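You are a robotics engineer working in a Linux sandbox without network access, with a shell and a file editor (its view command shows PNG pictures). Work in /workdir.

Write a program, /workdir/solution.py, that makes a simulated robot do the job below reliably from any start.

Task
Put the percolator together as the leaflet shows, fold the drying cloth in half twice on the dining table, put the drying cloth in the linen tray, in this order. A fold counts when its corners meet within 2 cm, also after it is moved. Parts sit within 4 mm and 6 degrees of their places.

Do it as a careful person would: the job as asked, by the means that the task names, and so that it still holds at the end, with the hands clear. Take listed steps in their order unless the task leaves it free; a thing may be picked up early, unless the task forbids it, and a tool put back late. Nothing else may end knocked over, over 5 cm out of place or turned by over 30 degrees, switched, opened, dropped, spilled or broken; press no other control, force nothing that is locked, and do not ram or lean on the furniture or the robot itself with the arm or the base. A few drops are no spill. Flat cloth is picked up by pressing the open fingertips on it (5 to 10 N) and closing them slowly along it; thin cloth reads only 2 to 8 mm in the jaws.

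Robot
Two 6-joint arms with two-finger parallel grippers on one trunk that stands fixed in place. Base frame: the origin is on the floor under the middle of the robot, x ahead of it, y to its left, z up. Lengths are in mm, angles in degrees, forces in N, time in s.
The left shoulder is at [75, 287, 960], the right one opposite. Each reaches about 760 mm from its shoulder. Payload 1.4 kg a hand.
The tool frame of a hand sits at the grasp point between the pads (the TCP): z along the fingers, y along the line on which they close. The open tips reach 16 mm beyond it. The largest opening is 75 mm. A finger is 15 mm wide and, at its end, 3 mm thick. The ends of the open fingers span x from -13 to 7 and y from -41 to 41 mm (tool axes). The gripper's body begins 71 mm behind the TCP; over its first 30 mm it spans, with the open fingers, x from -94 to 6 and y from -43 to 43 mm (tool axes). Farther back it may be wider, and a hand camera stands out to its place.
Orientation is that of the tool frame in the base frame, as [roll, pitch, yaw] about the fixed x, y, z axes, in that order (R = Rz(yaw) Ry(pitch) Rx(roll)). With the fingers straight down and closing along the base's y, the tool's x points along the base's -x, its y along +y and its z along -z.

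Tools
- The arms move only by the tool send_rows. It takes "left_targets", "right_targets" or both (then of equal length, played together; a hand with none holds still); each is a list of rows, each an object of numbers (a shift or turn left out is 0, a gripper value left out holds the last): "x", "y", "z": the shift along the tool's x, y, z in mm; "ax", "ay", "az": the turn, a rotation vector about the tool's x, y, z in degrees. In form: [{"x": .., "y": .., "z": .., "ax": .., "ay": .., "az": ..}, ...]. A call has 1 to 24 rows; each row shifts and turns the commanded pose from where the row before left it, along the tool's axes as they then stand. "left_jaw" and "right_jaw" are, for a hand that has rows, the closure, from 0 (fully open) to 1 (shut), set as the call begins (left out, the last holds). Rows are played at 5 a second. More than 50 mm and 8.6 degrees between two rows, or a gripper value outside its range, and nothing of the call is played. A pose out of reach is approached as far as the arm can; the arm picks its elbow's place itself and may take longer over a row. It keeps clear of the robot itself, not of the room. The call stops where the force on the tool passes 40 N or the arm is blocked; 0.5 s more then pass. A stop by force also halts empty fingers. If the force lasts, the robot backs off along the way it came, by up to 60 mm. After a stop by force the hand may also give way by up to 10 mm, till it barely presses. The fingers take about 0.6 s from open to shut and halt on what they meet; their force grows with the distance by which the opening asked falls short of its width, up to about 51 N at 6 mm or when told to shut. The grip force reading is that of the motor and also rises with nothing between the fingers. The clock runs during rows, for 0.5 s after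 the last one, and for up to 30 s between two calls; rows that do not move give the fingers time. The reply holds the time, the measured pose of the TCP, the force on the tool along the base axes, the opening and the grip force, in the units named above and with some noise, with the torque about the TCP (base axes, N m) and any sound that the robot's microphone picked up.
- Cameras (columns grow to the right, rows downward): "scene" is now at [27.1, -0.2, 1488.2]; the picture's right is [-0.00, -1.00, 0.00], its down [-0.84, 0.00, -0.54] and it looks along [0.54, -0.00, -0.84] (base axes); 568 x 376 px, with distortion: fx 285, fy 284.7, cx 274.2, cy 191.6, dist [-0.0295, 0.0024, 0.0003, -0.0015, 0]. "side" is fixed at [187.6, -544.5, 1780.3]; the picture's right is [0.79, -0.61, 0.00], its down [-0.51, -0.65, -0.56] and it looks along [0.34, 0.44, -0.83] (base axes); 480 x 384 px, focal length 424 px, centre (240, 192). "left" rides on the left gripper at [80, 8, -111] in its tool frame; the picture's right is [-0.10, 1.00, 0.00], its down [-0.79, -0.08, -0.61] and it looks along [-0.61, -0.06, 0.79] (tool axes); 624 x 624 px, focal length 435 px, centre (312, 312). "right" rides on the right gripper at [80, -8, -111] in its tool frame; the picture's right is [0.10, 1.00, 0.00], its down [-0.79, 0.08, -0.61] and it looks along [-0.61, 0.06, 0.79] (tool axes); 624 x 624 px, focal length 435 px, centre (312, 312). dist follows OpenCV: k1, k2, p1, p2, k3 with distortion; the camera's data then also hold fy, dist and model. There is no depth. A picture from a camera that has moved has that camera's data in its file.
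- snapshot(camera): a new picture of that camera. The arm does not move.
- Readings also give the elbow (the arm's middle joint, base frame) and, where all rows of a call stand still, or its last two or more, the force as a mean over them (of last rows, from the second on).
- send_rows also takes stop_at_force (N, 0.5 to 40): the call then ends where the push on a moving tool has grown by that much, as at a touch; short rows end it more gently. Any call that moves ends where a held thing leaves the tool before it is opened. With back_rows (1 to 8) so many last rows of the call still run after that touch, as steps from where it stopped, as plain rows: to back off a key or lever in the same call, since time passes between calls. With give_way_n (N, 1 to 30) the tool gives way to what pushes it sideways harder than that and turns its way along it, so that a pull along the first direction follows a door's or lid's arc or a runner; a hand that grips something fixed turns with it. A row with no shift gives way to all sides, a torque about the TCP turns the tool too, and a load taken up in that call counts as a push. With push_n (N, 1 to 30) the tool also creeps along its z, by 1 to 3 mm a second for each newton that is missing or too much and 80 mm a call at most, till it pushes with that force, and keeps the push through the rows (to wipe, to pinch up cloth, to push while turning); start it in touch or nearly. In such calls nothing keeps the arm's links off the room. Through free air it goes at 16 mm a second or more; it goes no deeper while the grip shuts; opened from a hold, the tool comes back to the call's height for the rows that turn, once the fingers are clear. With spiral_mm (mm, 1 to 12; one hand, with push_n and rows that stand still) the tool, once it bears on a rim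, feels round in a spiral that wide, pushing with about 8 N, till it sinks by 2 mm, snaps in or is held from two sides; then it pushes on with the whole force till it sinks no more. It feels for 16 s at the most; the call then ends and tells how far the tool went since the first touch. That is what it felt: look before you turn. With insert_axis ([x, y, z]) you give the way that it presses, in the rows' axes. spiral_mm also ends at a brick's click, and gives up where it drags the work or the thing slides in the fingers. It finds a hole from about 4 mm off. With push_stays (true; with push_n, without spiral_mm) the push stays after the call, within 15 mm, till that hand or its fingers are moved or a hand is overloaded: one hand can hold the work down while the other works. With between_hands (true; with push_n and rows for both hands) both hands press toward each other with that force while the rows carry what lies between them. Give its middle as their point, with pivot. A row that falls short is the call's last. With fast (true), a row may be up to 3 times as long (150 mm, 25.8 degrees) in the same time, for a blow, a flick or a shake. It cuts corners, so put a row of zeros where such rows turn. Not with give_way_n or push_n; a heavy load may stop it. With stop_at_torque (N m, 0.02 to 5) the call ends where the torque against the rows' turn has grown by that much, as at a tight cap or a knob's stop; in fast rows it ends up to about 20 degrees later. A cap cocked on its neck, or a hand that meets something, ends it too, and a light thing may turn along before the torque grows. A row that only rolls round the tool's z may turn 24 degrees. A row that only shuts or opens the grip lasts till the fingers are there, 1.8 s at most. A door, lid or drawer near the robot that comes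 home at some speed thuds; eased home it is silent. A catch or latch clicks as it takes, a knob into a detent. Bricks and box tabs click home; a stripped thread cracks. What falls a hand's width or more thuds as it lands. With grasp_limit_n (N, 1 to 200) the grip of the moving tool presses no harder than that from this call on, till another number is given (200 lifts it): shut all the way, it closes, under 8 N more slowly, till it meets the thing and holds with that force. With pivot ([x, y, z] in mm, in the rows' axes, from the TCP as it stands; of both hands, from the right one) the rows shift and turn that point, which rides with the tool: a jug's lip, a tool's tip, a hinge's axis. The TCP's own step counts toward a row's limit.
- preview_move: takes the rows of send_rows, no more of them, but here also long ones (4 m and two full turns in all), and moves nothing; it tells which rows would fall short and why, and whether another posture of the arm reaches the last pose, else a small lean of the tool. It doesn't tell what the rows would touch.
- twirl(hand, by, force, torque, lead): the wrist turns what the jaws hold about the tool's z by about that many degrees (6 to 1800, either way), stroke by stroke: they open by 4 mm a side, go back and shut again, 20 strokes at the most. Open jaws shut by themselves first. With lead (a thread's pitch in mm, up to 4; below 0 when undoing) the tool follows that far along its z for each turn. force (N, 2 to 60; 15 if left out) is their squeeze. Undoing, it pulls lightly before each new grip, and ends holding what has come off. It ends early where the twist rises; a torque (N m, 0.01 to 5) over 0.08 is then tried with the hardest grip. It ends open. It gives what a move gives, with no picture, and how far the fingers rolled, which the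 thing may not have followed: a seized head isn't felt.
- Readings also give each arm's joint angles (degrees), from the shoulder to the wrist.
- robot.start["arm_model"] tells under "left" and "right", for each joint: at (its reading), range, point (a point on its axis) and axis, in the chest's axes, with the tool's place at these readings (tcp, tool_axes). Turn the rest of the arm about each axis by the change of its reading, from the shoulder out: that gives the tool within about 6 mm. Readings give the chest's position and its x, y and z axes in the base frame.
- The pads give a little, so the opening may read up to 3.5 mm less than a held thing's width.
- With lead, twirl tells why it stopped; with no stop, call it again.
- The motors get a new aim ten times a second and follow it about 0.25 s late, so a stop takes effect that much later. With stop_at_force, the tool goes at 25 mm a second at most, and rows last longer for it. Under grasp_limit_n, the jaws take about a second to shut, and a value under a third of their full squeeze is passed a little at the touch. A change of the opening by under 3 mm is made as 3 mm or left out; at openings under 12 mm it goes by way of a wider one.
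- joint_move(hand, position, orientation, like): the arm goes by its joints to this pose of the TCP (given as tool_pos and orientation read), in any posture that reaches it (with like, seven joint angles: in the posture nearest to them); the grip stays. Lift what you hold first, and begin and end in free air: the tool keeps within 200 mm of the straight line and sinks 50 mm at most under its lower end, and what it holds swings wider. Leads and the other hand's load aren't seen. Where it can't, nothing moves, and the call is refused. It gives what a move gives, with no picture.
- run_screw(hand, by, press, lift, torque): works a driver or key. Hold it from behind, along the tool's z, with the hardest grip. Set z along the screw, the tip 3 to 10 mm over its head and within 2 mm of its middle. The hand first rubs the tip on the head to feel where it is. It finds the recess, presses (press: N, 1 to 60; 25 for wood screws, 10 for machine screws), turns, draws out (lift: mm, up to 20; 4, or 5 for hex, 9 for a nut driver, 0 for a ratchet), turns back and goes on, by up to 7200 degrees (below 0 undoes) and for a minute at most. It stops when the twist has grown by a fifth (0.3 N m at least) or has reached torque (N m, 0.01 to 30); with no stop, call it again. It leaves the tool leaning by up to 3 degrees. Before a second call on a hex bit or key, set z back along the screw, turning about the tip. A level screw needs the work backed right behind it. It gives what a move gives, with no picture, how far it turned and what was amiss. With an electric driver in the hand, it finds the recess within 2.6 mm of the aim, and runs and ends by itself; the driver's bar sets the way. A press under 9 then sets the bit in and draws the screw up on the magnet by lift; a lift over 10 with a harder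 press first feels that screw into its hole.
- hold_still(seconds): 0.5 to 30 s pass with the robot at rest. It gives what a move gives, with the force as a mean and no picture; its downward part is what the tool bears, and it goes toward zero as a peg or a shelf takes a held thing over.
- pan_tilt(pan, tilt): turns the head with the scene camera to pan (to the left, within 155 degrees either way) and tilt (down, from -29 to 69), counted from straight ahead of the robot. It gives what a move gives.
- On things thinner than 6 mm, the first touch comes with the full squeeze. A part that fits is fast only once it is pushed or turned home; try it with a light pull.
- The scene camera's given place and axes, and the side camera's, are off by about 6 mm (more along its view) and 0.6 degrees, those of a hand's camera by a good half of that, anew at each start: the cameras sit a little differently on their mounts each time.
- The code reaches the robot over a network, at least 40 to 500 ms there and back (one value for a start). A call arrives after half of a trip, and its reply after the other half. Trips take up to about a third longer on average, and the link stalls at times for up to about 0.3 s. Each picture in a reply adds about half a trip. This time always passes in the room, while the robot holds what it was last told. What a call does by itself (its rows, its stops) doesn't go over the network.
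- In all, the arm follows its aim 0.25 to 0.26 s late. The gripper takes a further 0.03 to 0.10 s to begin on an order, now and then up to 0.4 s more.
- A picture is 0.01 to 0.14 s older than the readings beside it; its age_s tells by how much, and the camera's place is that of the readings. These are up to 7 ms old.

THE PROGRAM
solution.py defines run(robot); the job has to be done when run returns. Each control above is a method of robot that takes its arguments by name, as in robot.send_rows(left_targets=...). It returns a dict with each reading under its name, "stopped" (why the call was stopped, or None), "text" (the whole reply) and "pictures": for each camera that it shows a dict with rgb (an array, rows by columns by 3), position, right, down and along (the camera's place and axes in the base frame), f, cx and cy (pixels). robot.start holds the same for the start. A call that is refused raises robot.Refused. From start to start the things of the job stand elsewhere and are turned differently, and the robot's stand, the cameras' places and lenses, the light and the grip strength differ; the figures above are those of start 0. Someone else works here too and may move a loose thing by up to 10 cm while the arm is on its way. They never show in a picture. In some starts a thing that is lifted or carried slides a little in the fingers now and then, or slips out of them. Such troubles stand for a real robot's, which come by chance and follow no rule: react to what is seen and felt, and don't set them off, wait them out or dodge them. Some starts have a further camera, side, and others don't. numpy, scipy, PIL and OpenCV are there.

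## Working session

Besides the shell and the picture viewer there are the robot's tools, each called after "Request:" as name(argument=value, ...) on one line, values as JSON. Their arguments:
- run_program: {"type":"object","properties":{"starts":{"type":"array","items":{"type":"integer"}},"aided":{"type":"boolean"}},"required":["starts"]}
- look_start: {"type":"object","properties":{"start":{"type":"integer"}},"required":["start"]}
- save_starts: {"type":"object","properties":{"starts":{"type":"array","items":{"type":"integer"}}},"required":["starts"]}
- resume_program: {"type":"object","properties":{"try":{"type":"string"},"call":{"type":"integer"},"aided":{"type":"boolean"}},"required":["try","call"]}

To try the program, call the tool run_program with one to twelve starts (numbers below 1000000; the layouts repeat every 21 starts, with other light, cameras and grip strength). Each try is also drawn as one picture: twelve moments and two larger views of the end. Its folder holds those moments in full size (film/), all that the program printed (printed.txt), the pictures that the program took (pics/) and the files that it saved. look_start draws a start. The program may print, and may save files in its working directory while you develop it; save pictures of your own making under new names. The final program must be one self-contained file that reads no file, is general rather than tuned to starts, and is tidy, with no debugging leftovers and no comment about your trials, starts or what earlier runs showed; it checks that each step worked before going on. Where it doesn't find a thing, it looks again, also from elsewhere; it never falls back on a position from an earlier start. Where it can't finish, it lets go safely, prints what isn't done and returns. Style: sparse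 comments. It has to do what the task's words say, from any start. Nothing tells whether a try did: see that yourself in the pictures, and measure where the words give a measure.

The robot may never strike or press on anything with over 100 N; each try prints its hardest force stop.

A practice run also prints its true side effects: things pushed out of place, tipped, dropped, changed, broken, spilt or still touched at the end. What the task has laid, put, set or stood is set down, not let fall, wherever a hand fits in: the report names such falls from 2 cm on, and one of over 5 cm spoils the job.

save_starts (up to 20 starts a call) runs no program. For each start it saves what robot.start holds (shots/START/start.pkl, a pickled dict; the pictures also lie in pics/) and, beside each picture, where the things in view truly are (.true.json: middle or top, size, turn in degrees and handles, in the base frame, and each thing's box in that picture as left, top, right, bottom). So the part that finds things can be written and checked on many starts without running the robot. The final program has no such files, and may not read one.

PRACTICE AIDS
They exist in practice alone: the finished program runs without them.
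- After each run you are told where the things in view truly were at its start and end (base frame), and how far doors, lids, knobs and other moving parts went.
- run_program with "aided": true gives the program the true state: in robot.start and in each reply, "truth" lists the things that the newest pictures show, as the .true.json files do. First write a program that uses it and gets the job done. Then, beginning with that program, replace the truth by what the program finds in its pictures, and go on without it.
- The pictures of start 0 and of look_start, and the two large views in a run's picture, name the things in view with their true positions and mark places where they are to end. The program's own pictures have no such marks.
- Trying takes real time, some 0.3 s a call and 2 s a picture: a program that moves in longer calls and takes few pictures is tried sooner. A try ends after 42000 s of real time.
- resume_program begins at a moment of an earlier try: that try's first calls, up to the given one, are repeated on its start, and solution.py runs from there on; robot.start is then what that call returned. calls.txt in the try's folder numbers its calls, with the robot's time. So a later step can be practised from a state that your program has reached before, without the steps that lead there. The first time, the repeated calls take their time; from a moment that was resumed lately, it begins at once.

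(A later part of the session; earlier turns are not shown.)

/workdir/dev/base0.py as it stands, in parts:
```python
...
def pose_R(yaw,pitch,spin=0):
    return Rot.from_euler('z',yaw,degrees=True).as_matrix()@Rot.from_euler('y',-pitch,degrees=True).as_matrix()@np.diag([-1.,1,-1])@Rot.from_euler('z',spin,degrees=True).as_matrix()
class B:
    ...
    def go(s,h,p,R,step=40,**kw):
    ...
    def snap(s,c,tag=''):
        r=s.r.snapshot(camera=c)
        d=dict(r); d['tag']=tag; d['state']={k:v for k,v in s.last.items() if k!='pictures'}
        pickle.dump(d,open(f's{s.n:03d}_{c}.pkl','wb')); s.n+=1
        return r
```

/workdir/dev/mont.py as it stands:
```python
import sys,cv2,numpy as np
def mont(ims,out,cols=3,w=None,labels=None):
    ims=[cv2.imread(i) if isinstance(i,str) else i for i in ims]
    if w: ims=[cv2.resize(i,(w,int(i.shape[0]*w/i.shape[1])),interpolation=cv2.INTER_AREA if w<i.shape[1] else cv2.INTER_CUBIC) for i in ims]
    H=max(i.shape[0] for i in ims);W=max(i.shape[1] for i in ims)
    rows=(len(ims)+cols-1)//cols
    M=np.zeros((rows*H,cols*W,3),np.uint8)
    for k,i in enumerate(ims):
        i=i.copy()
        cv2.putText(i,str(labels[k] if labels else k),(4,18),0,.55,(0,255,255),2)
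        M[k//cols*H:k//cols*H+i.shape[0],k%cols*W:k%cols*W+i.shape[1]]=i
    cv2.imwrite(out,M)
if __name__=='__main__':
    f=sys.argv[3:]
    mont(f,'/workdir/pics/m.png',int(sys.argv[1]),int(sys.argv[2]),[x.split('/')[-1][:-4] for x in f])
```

View /workdir/pics/m.png

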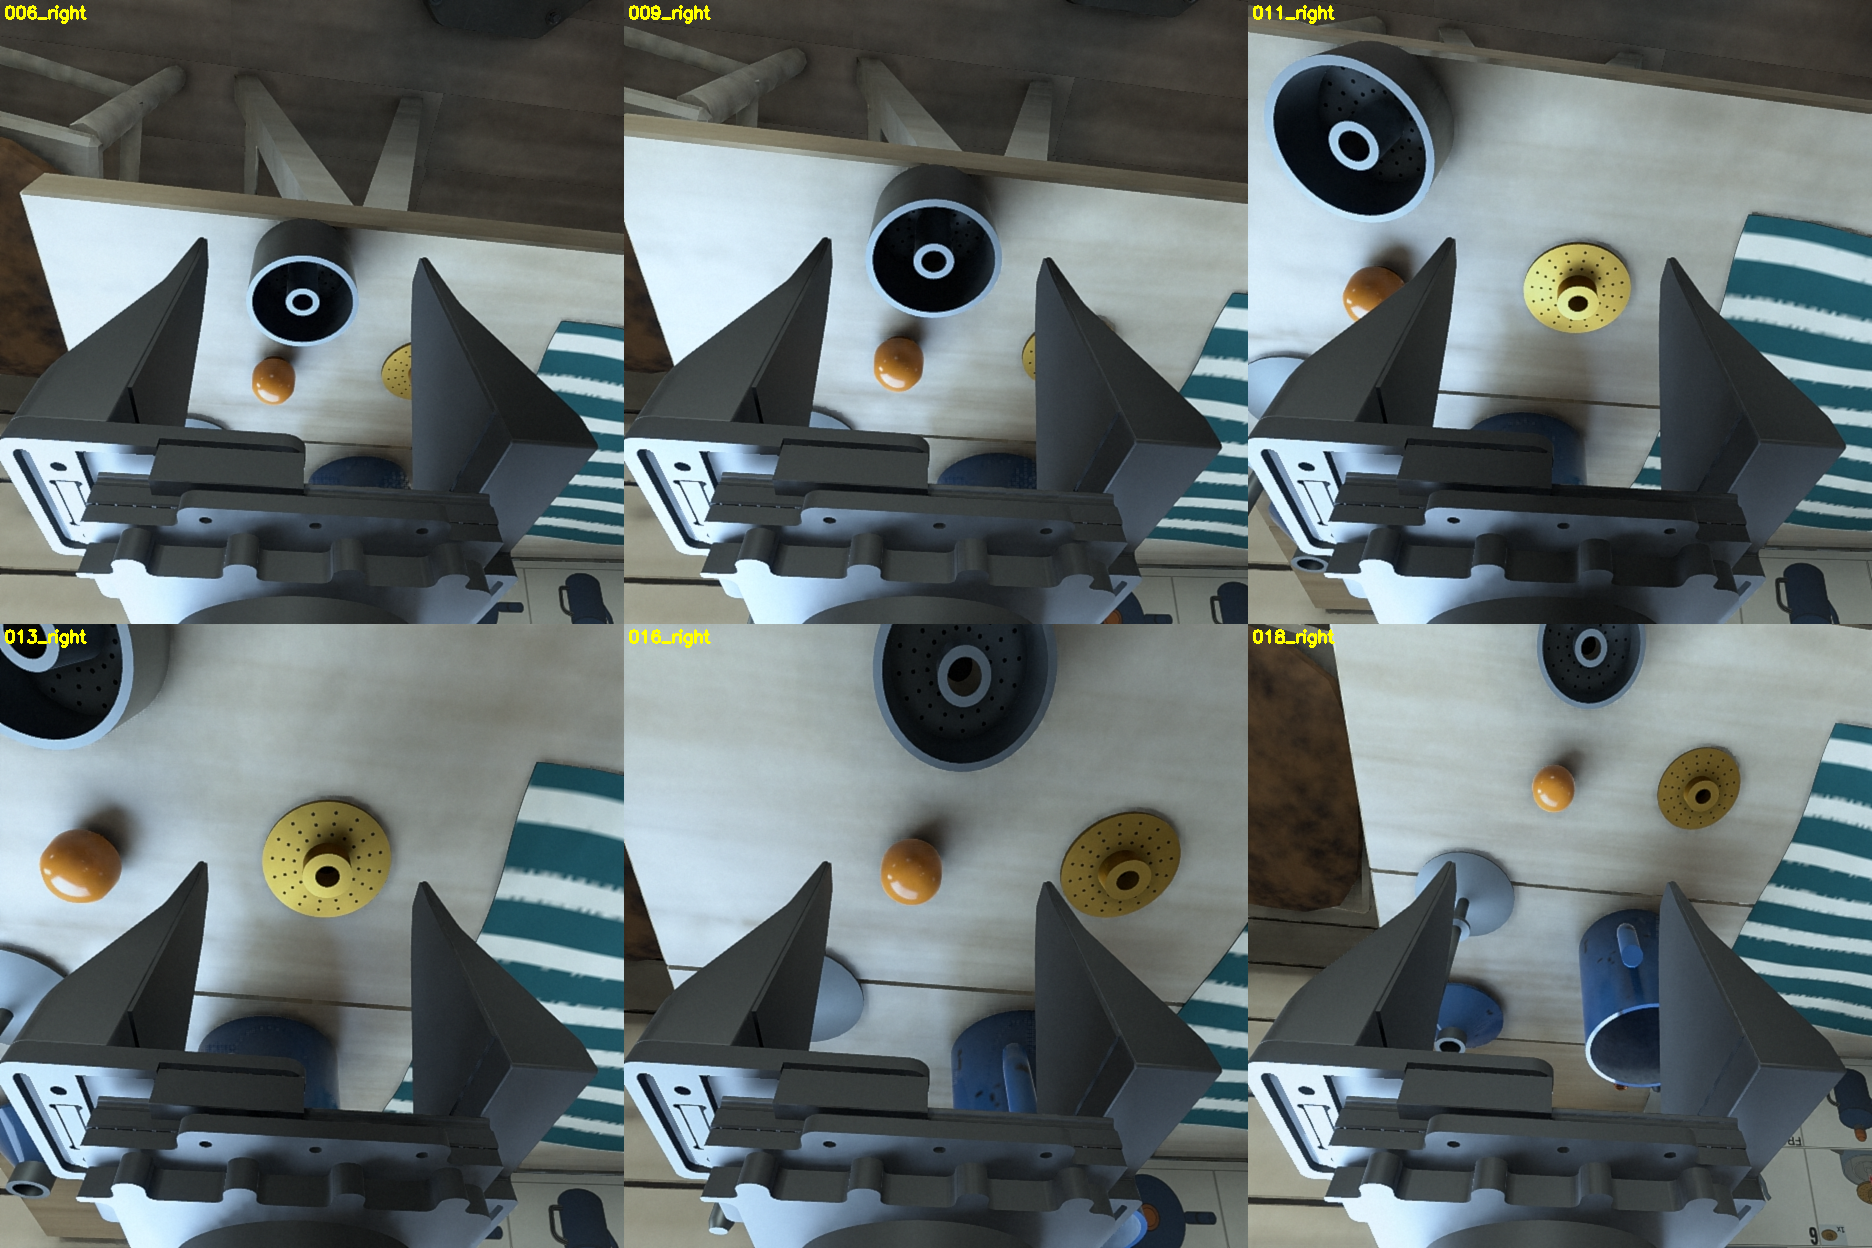

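```bash
cd /workdir; python3 dev/mont.py 3 624 $(ls runs/003_start0/pics/*right.png | sed -n '10,15p')
```

```text
(no output)
```

View /workdir/pics/m.png

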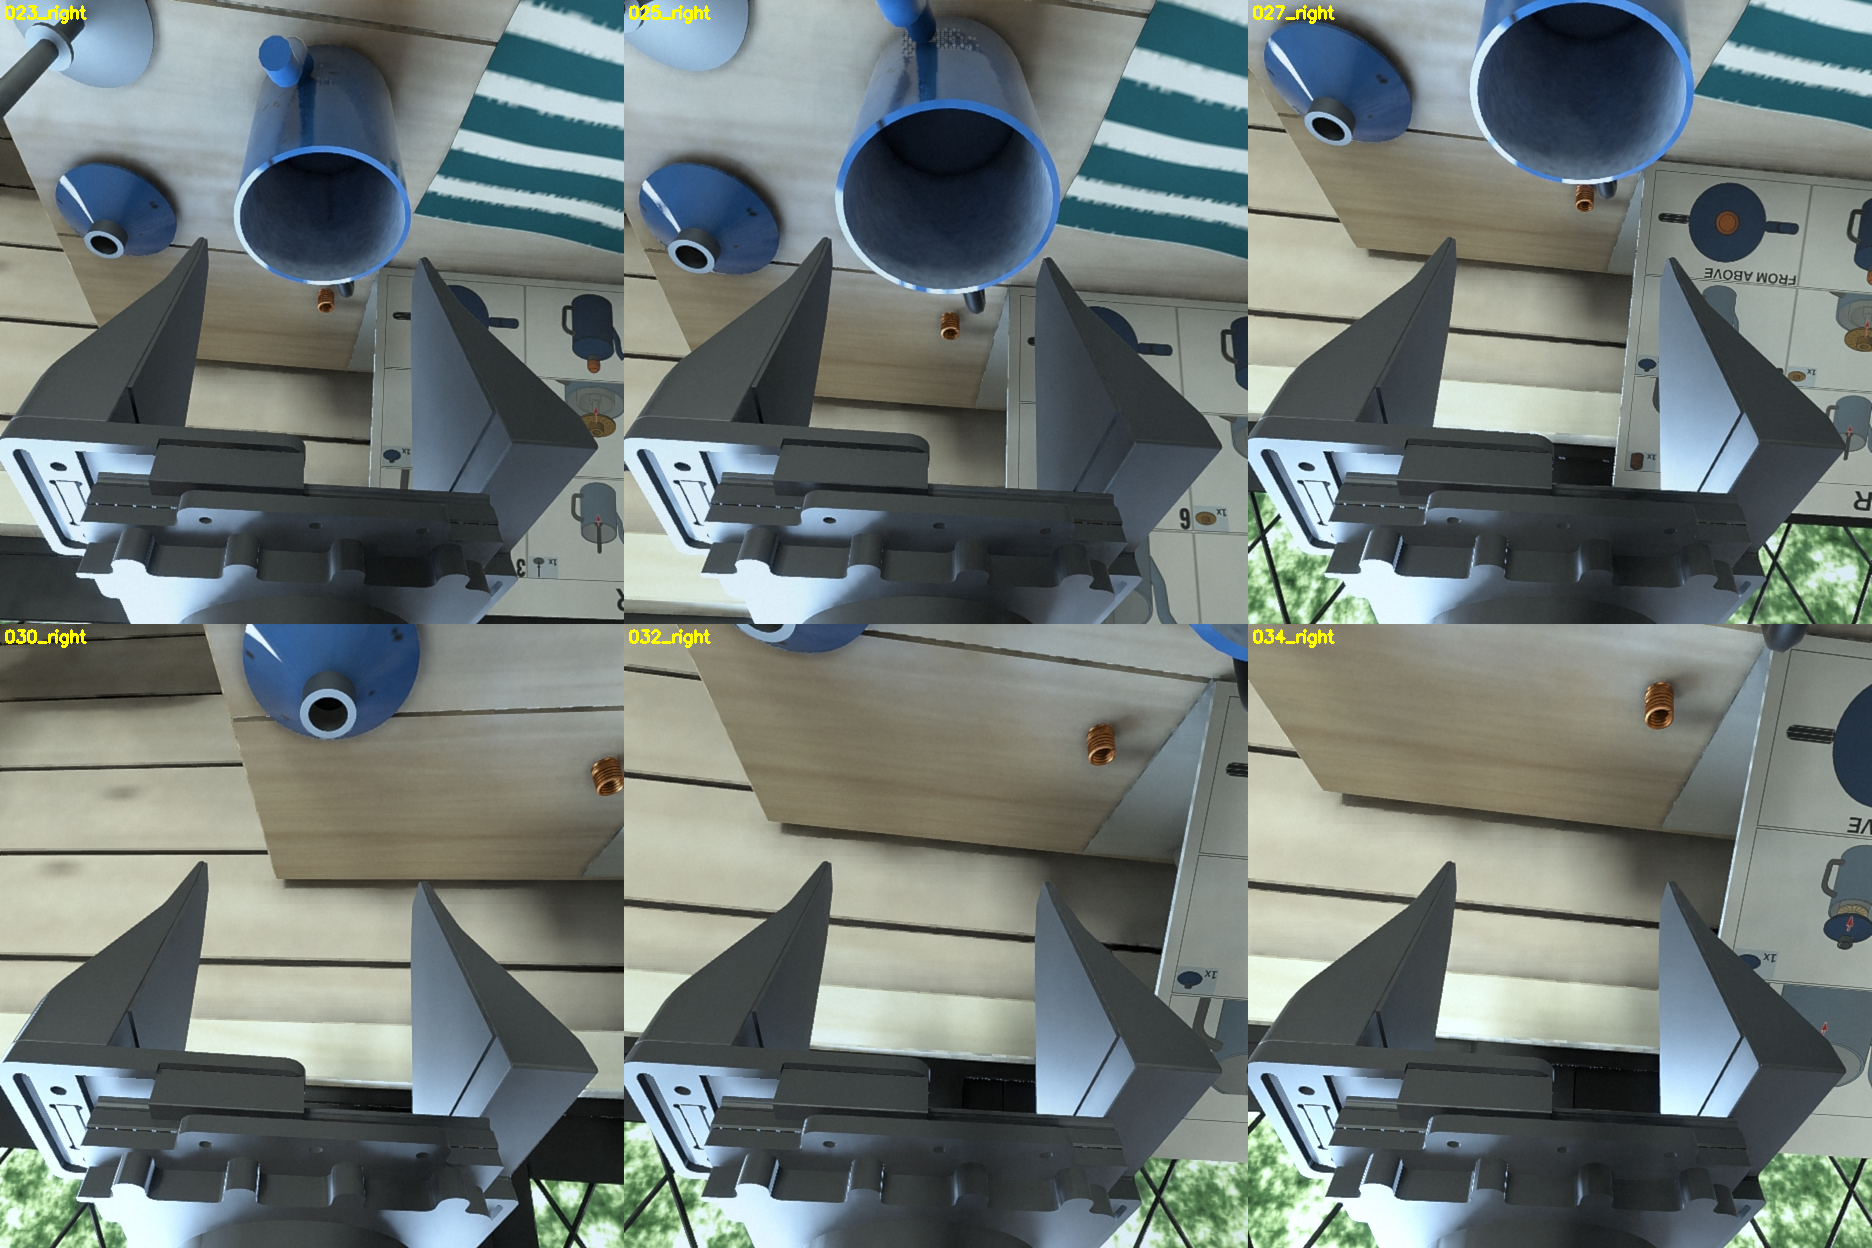

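```bash
cd /workdir; python3 - <<'E'
import pickle
d=pickle.load(open('runs/003_start0/s008_right.pkl','rb'))
print(d['truth']); print({k:v for k,v in d['pictures']['right'].items() if k!='rgb'}); print(d['taken'])
E
cat > dev/e2.py <<'E'
def run(robot):
    b=B(robot)
    b.go('left',[250,420,1000],pose_R(30,0))
    for p,yaw,pit in [((260,-400,950),0,10),((250,-400,790),10,40),((290,-395,790),25,42),((290,-400,930),0,20),((400,-480,930),30,20),((420,-500,790),40,42),((420,-470,800),30,42),((520,-520,800),30,42),((560,-520,790),40,42),((560,-520,950),20,30),((420,-200,950),0,20),((400,-130,930),0,20),((380,-150,790),-40,35),((400,-170,790),-50,35),((400,-150,950),0,20)]:
        b.go('right',p,pose_R(yaw,pit))
        if p[2]<900: b.snap('right')
    b.go('right',(250,-400,980),pose_R(0,5))
    b.go('left',(480,30,930),pose_R(-20,30))
    b.go('left',(500,-100,850),pose_R(-45,45)); b.snap('left')
    b.go('left',(560,60,900),pose_R(-5,50)); b.snap('left')
    b.go('left',(560,110,850),pose_R(-5,50)); b.snap('left')
    b.go('left',(560,-30,900),pose_R(-15,50)); b.snap('left')
E
cat dev/base0.py dev/e2.py > solution.py
```

```text
[{'name': 'coffee pot', 'centre': [545.0, -252.0, 807.0], 'size': [178.0, 94.0, 115.0], 'yaw': 21.0, 'tilt': 0, 'foot_top_z': [750.0, 865.0]}, {'name': 'pump stem', 'centre': [502.0, -402.0, 815.0], 'size': [83.0, 83.0, 131.0], 'yaw': -65.0, 'tilt': 0, 'foot_top_z': [750.0, 881.0]}, {'name': 'copper spring', 'centre': [732.0, -223.0, 760.0], 'size': [18.0, 18.0, 20.0], 'yaw': 150.0, 'tilt': 0, 'foot_top_z': [750.0, 770.0]}, {'name': 'coffee filter cup', 'centre': [314.0, -327.0, 770.0], 'size': [58.0, 58.0, 40.0], 'yaw': -10.0, 'tilt': 0, 'foot_top_z': [750.0, 790.0]}, {'name': 'spreader plate', 'centre': [393.0, -233.0, 757.0], 'size': [59.0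, 59.0, 14.0], 'yaw': -92.0, 'tilt': 0, 'foot_top_z': [750.0, 764.0]}, {'name': 'coffee pot lid', 'centre': [647.0, -412.0, 773.0], 'size': [96.0, 96.0, 46.0], 'yaw': -112.0, 'tilt': 0, 'foot_top_z': [750.0, 796.0]}, {'name': 'amber knob', 'centre': [399.0, -338.0, 765.0], 'size': [30.0, 30.0, 30.0], 'yaw': 63.0, 'tilt': 0, 'foot_top_z': [750.0, 780.0]}, {'name': 'drying cloth', 'centre': [493.0, 45.0, 751.0], 'corners': [[359.0, 247.0, 751.0], [339.0, -155.0, 751.0], [619.0, -165.0, 751.0], [641.0, 237.0, 751.0]], 'top_z': 752.0, 'own_corners': [[339.0, -155.0, 751.0], [619.0, -165.0, 751.0], [641.0, 237.0, 751.0], [359.0, 247.0, 751.0]], 'lies_open': 1.0}, {'name': 'dining table', 'top': [571.0, 30.0, 750.0], 'size': [900.0, 520.0], 'yaw': -90.0}, {'name': 'linen tray', 'top': [539.0, 421.0, 757.0], 'size': [194.0, 254.0], 'yaw': -98.0}, {'name': 'linen tray', 'centre': [539.0, 421.0, 765.0], 'size': [210.0, 270.0, 30.0], 'yaw': -98.0, 'tilt': 0, 'foot_top_z': [750.0, 780.0]}]
{'position': array([ 360.6, -406.1, 1025.6]), 'right': array([-0.0913,  0.9956, -0.0229]), 'down': array([0.6729, 0.0786, 0.7356]), 'along': array([ 0.7341,  0.0516, -0.677 ]), 'f': 434.8, 'cx': 312.0, 'cy': 312.0, 'age_s': 0.043}
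```

Request:
run_program(starts=[0], aided=true)

```text
start 0: the program ran to its end; ended at 47 s after 34 calls; force stops 0; side effects: none; picture: runs/004_start0/film.png
truly, at the start (base frame, mm): coffee pot middle [544.0, -252.0, 807.0], turned 20.0 degrees; pump stem middle [502.0, -402.0, 815.0], turned -65.0 degrees; copper spring middle [732.0, -223.0, 760.0], turned 150.0 degrees; coffee filter cup middle [314.0, -327.0, 770.0], turned -10.0 degrees; spreader plate middle [393.0, -233.0, 757.0], turned -92.0 degrees; coffee pot lid middle [647.0, -412.0, 773.0], turned -112.0 degrees; amber knob middle [399.0, -338.0, 765.0], turned 63.0 degrees; drying cloth middle [493.0, 45.0, 751.0], its own corners [[339.0, -155.0, 751.0], [619.0, -165.0, 751.0], [641.0, 237.0, 751.0], [359.0, 247.0, 751.0]], 100% lying open; dining table top [571.0, 30.0, 750.0], turned -90.0 degrees; linen tray top [539.0, 421.0, 757.0], turned -98.0 degrees
truly, at the end (base frame, mm): coffee pot middle [544.0, -252.0, 807.0], turned 20.0 degrees; pump stem middle [502.0, -402.0, 815.0], turned -65.0 degrees; copper spring middle [732.0, -223.0, 760.0], turned 150.0 degrees; coffee filter cup middle [314.0, -327.0, 770.0], turned -10.0 degrees; spreader plate middle [393.0, -233.0, 757.0], turned -92.0 degrees; coffee pot lid middle [647.0, -412.0, 773.0], turned -112.0 degrees; amber knob middle [399.0, -338.0, 765.0], turned 63.0 degrees; drying cloth middle [493.0, 45.0, 751.0], its own corners [[339.0, -155.0, 751.0], [619.0, -165.0, 751.0], [641.0, 237.0, 751.0], [359.0, 247.0, 751.0]], 100% lying open; dining table top [571.0, 30.0, 750.0], turned -90.0 degrees; linen tray top [539.0, 421.0, 757.0], turned -98.0 degrees; leaflet middle [771.0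, 33.0, 883.0], turned -88.0 degrees
 q [-34.9, 19.6, 0.0, 86.8, 66.4, 80.3, -47.8] t 11.8 []
right to [ 420. -500.  790.] err [-70.1 -37.6  23.6] [ -2.13   7.97 -15.98] F [0.4, -0.2, 1.1] None q [-47.9, 27.3, 0.0, 111.9, 31.0, 57.1, -68.1] t 13.5 []
right to [ 420. -470.  800.] err [-60.1 -39.3  18.9] [ -1.7    7.96 -15.82] F [1.0, -2.2, 0.2] None q [-42.7, 20.4, 0.0, 121.7, 18.6, 61.4, -51.3] t 15.4 []
right to [ 520. -520.  800.] err [-78.8 -61.5  10. ] [ -1.85   7.68 -15.91] F [-2.4, 2.1, -0.2] None q [-42.5, 41.2, 0.0, 90.1, 29.0, 61.4, -51.1] t 17.3 []
right to [ 560. -520.  790.] err [-83.  -75.7   5.5] [ -2.02   7.68 -16.44] F [-1.3, 2.3, -1.1] None q [-41.5, 54.1, 0.0, 69.5, 42.1, 58.3, -60.0] t 19.1 []
right to [ 560. -520.  950.] err [-62.7 -70.7 -13.1] [ -1.06   7.67 -14.67] F [-0.3, 0.9, 0.4] None q [-35.4, 63.3, 0.0, 17.1, 82.7, 75.3, -38.3] t 21.4 []
right to [ 420. -200.  950.] err [ 26.  -45.2  -5.6] [ -1.07   7.1  -14.55] F [1.1, 0.1, -0.6] None q [8.6, 24.7, 0.0, 81.5, 62.4, 96.8, 22.2] t 24.2 []
right to [ 400. -130.  930.] err [ 39.7 -44.9  -6. ] [ -1.11   7.51 -14.57] F [-1.6, -1.0, -0.2] None q [18.5, 28.2, 0.0, 81.0, 61.2, 98.6, 32.0] t 25.4 []
right to [ 380. -150.  790.] err [ 18.3 -39.6   1. ] [ -1.27   7.4  -14.55] F [0.9, 0.7, -0.8] None q [26.1, 32.6, 0.0, 108.5, 39.3, 121.5, 78.9] t 27.5 []
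right to [ 400. -170.  790.] err [ 12.5 -42.8  -0.5] [ -1.43   7.15 -14.81] F [-1.2, -0.6, 0.4] None q [22.2, 36.4, 0.0, 102.9, 45.6, 122.6, 86.4] t 29.3 []
right to [ 400. -150.  950.] err [ 38.8 -42.7  -2.6] [ -1.24   7.03 -15.01] F [-1.7, -0.4, -1.2] None q [16.3, 26.0, 0.0, 78.9, 64.8, 98.6, 30.2] t 32.2 []
right to [ 250. -400.  980.] err [-14.9   5.3  24.8] [ -1.46   7.37 -15.04] F [0.5, -0.9, 0.3] None q [-24.2, -4.9, 0.0, 104.1, 82.5, 92.7, -9.1] t 34.6 []
left to [480.  30. 930.] err [-0.4 -2.8  1.4] [-0.43 -0.16 -0.1 ] F [1.9, -1.7, 0.7] None q [34.2, 34.0, 0.0, 73.7, 42.8, 96.8, 12.4] t 38.0 []
left to [ 500. -100.  850.] err [-1.6  2.1  2. ] [0.31 0.11 0.44] F [-2.4, 2.5, -0.1] None q [41.9, 48.0, 0.0, 75.0, 12.4, 88.2, -2.0] t 39.7 []
left to [560.  60. 900.] err [-2.4 -1.1  0. ] [ 0.06 -0.01 -0.42] F [1.6, -1.1, -0.7] None q [30.2, 34.7, 0.0, 89.0, 9.1, 108.8, 16.5] t 42.3 []
left to [560. 110. 850.] err [ 1.  -0.8  4.9] [-0.24 -0.58  0.07] F [0.4, -0.2, 1.2] None q [24.4, 34.7, 0.0, 101.1, -4.8, 104.8, 12.8] t 44.2 []
left to [560. -30. 900.] err [-1.4  1.2  4.1] [-0.33 -0.22 -0.21] F [-2.1, 2.1, 0.1] None q [36.9, 43.7, 0.0, 73.2, 14.9, 106.4, 14.5] t 46.4 []
```

```bash
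cd /workdir; head -5 runs/004_start0/printed.txt | cut -c1-200; python3 - <<'E'
import sys; sys.path.insert(0,'dev')
from mont import *
import glob
f=sorted(glob.glob('runs/004_start0/pics/*right.png'))[1:]+sorted(glob.glob('runs/004_start0/pics/*left.png'))[1:]
mont([cv2.imread(x)[:400][::-1,::-1] for x in f],'pics/m.png',3,None,[x[-13:-4] for x in f])
E
```

```text
left to [ 250.  420. 1000.] err [-4.1 -2.8 -1.1] [-0.14  0.04  0.2 ] F [-1.0, -0.3, -0.9] None q [-31.9, -1.6, 0.0, 101.9, 79.8, 90.0, -1.7] t 2.5 []
right to [ 260. -400.  950.] err [ 0.4 -1.4  1.5] [-0.   0.1  0.2] F [1.1, -0.4, 0.5] None q [-25.3, -9.7, 0.0, 119.0, 61.9, 85.7, -25.2] t 4.1 []
right to [ 250. -400.  790.] err [ 3.8 -1.3 34. ] [-0.96  6.12 -2.1 ] F [0.7, 0.1, 0.9] None q [-38.2, -15.2, 0.0, 158.6, 11.7, 66.4, -40.8] t 6.0 []
right to [ 290. -395.  790.] err [-36.2  -4.   30.9] [ -1.9    8.23 -16.04] F [0.3, -0.7, -0.4] None q [-38.1, -14.1, 0.0, 158.6, 11.4, 65.8, -41.5] t 7.6 []
right to [ 290. -400.  930.] err [-18.4  -1.5  30.9] [ -1.75   7.93 -16.18] F [-1.7, 0.5, -0.5] None q [-23.4, -10.3, 0.0, 117.5, 60.2, 91.2, -7.8] t 10.2 []
```

View /workdir/pics/m.png

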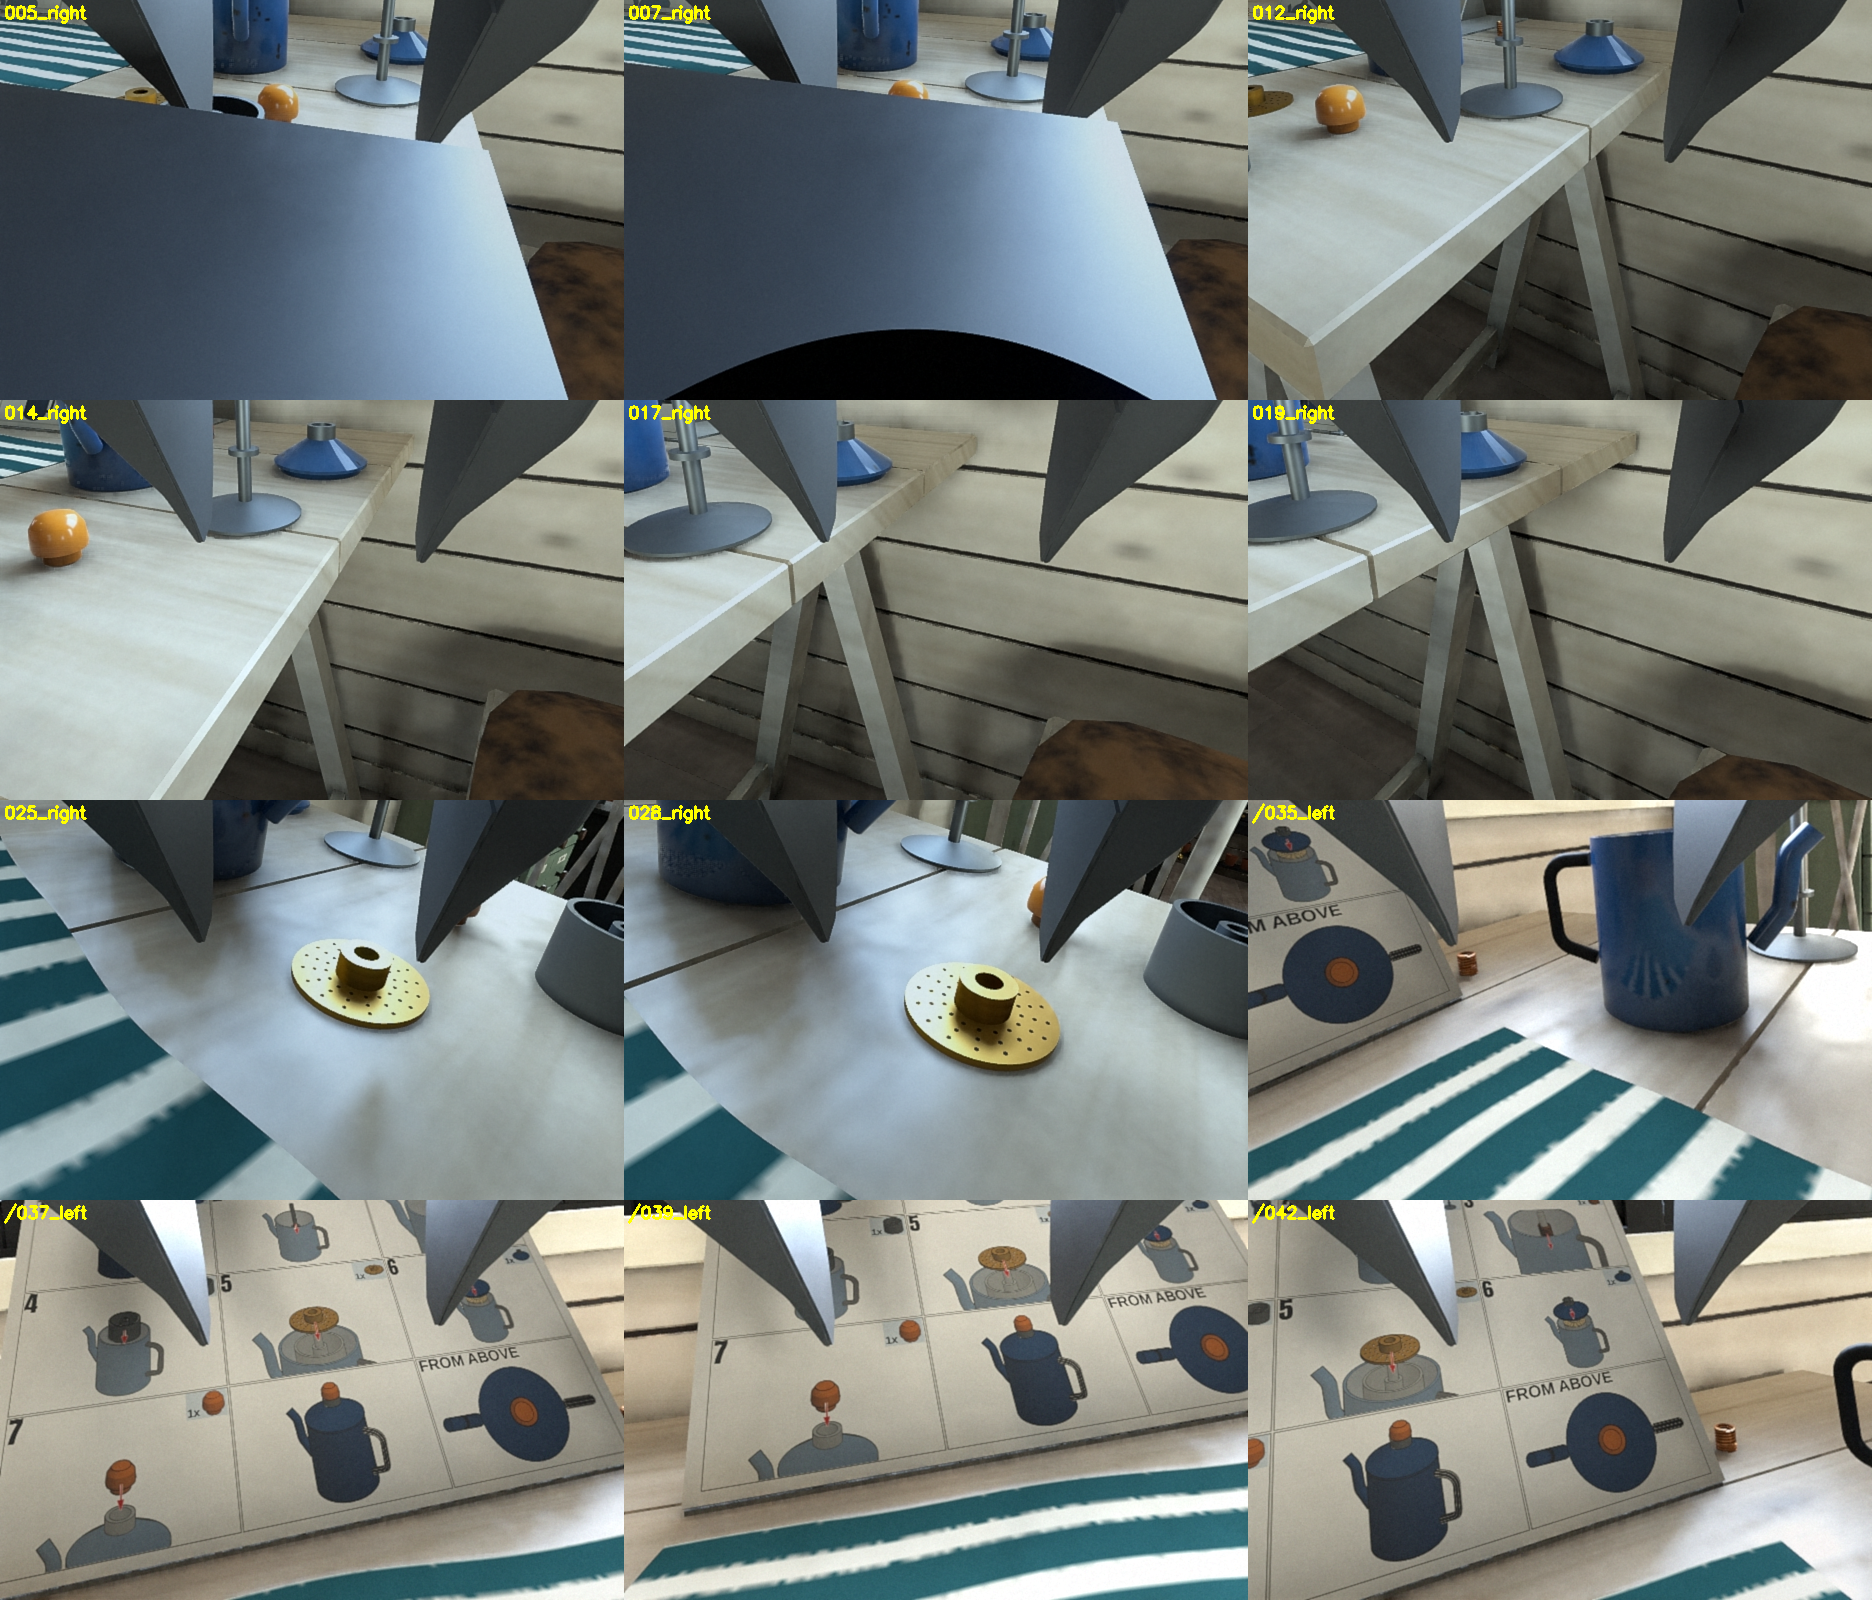

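```bash
cd /workdir; python3 - <<'E'
import sys; sys.path.insert(0,'dev')
from mont import *
def c(f,x0,y0,w,h): 
    im=cv2.imread('runs/004_start0/pics/'+f+'.png')[:400][::-1,::-1]
    return cv2.resize(im[y0:y0+h,x0:x0+w],(520,int(520*h/w)),interpolation=cv2.INTER_CUBIC)
mont([c('014_right',10,90,100,90),c('014_right',265,10,110,90),c('017_right',0,0,170,160),c('028_right',270,130,180,160),c('035_left',170,125,90,75),c('012_right',190,0,140,130)],'pics/m.png',3)
E
```

```text
(no output)
```

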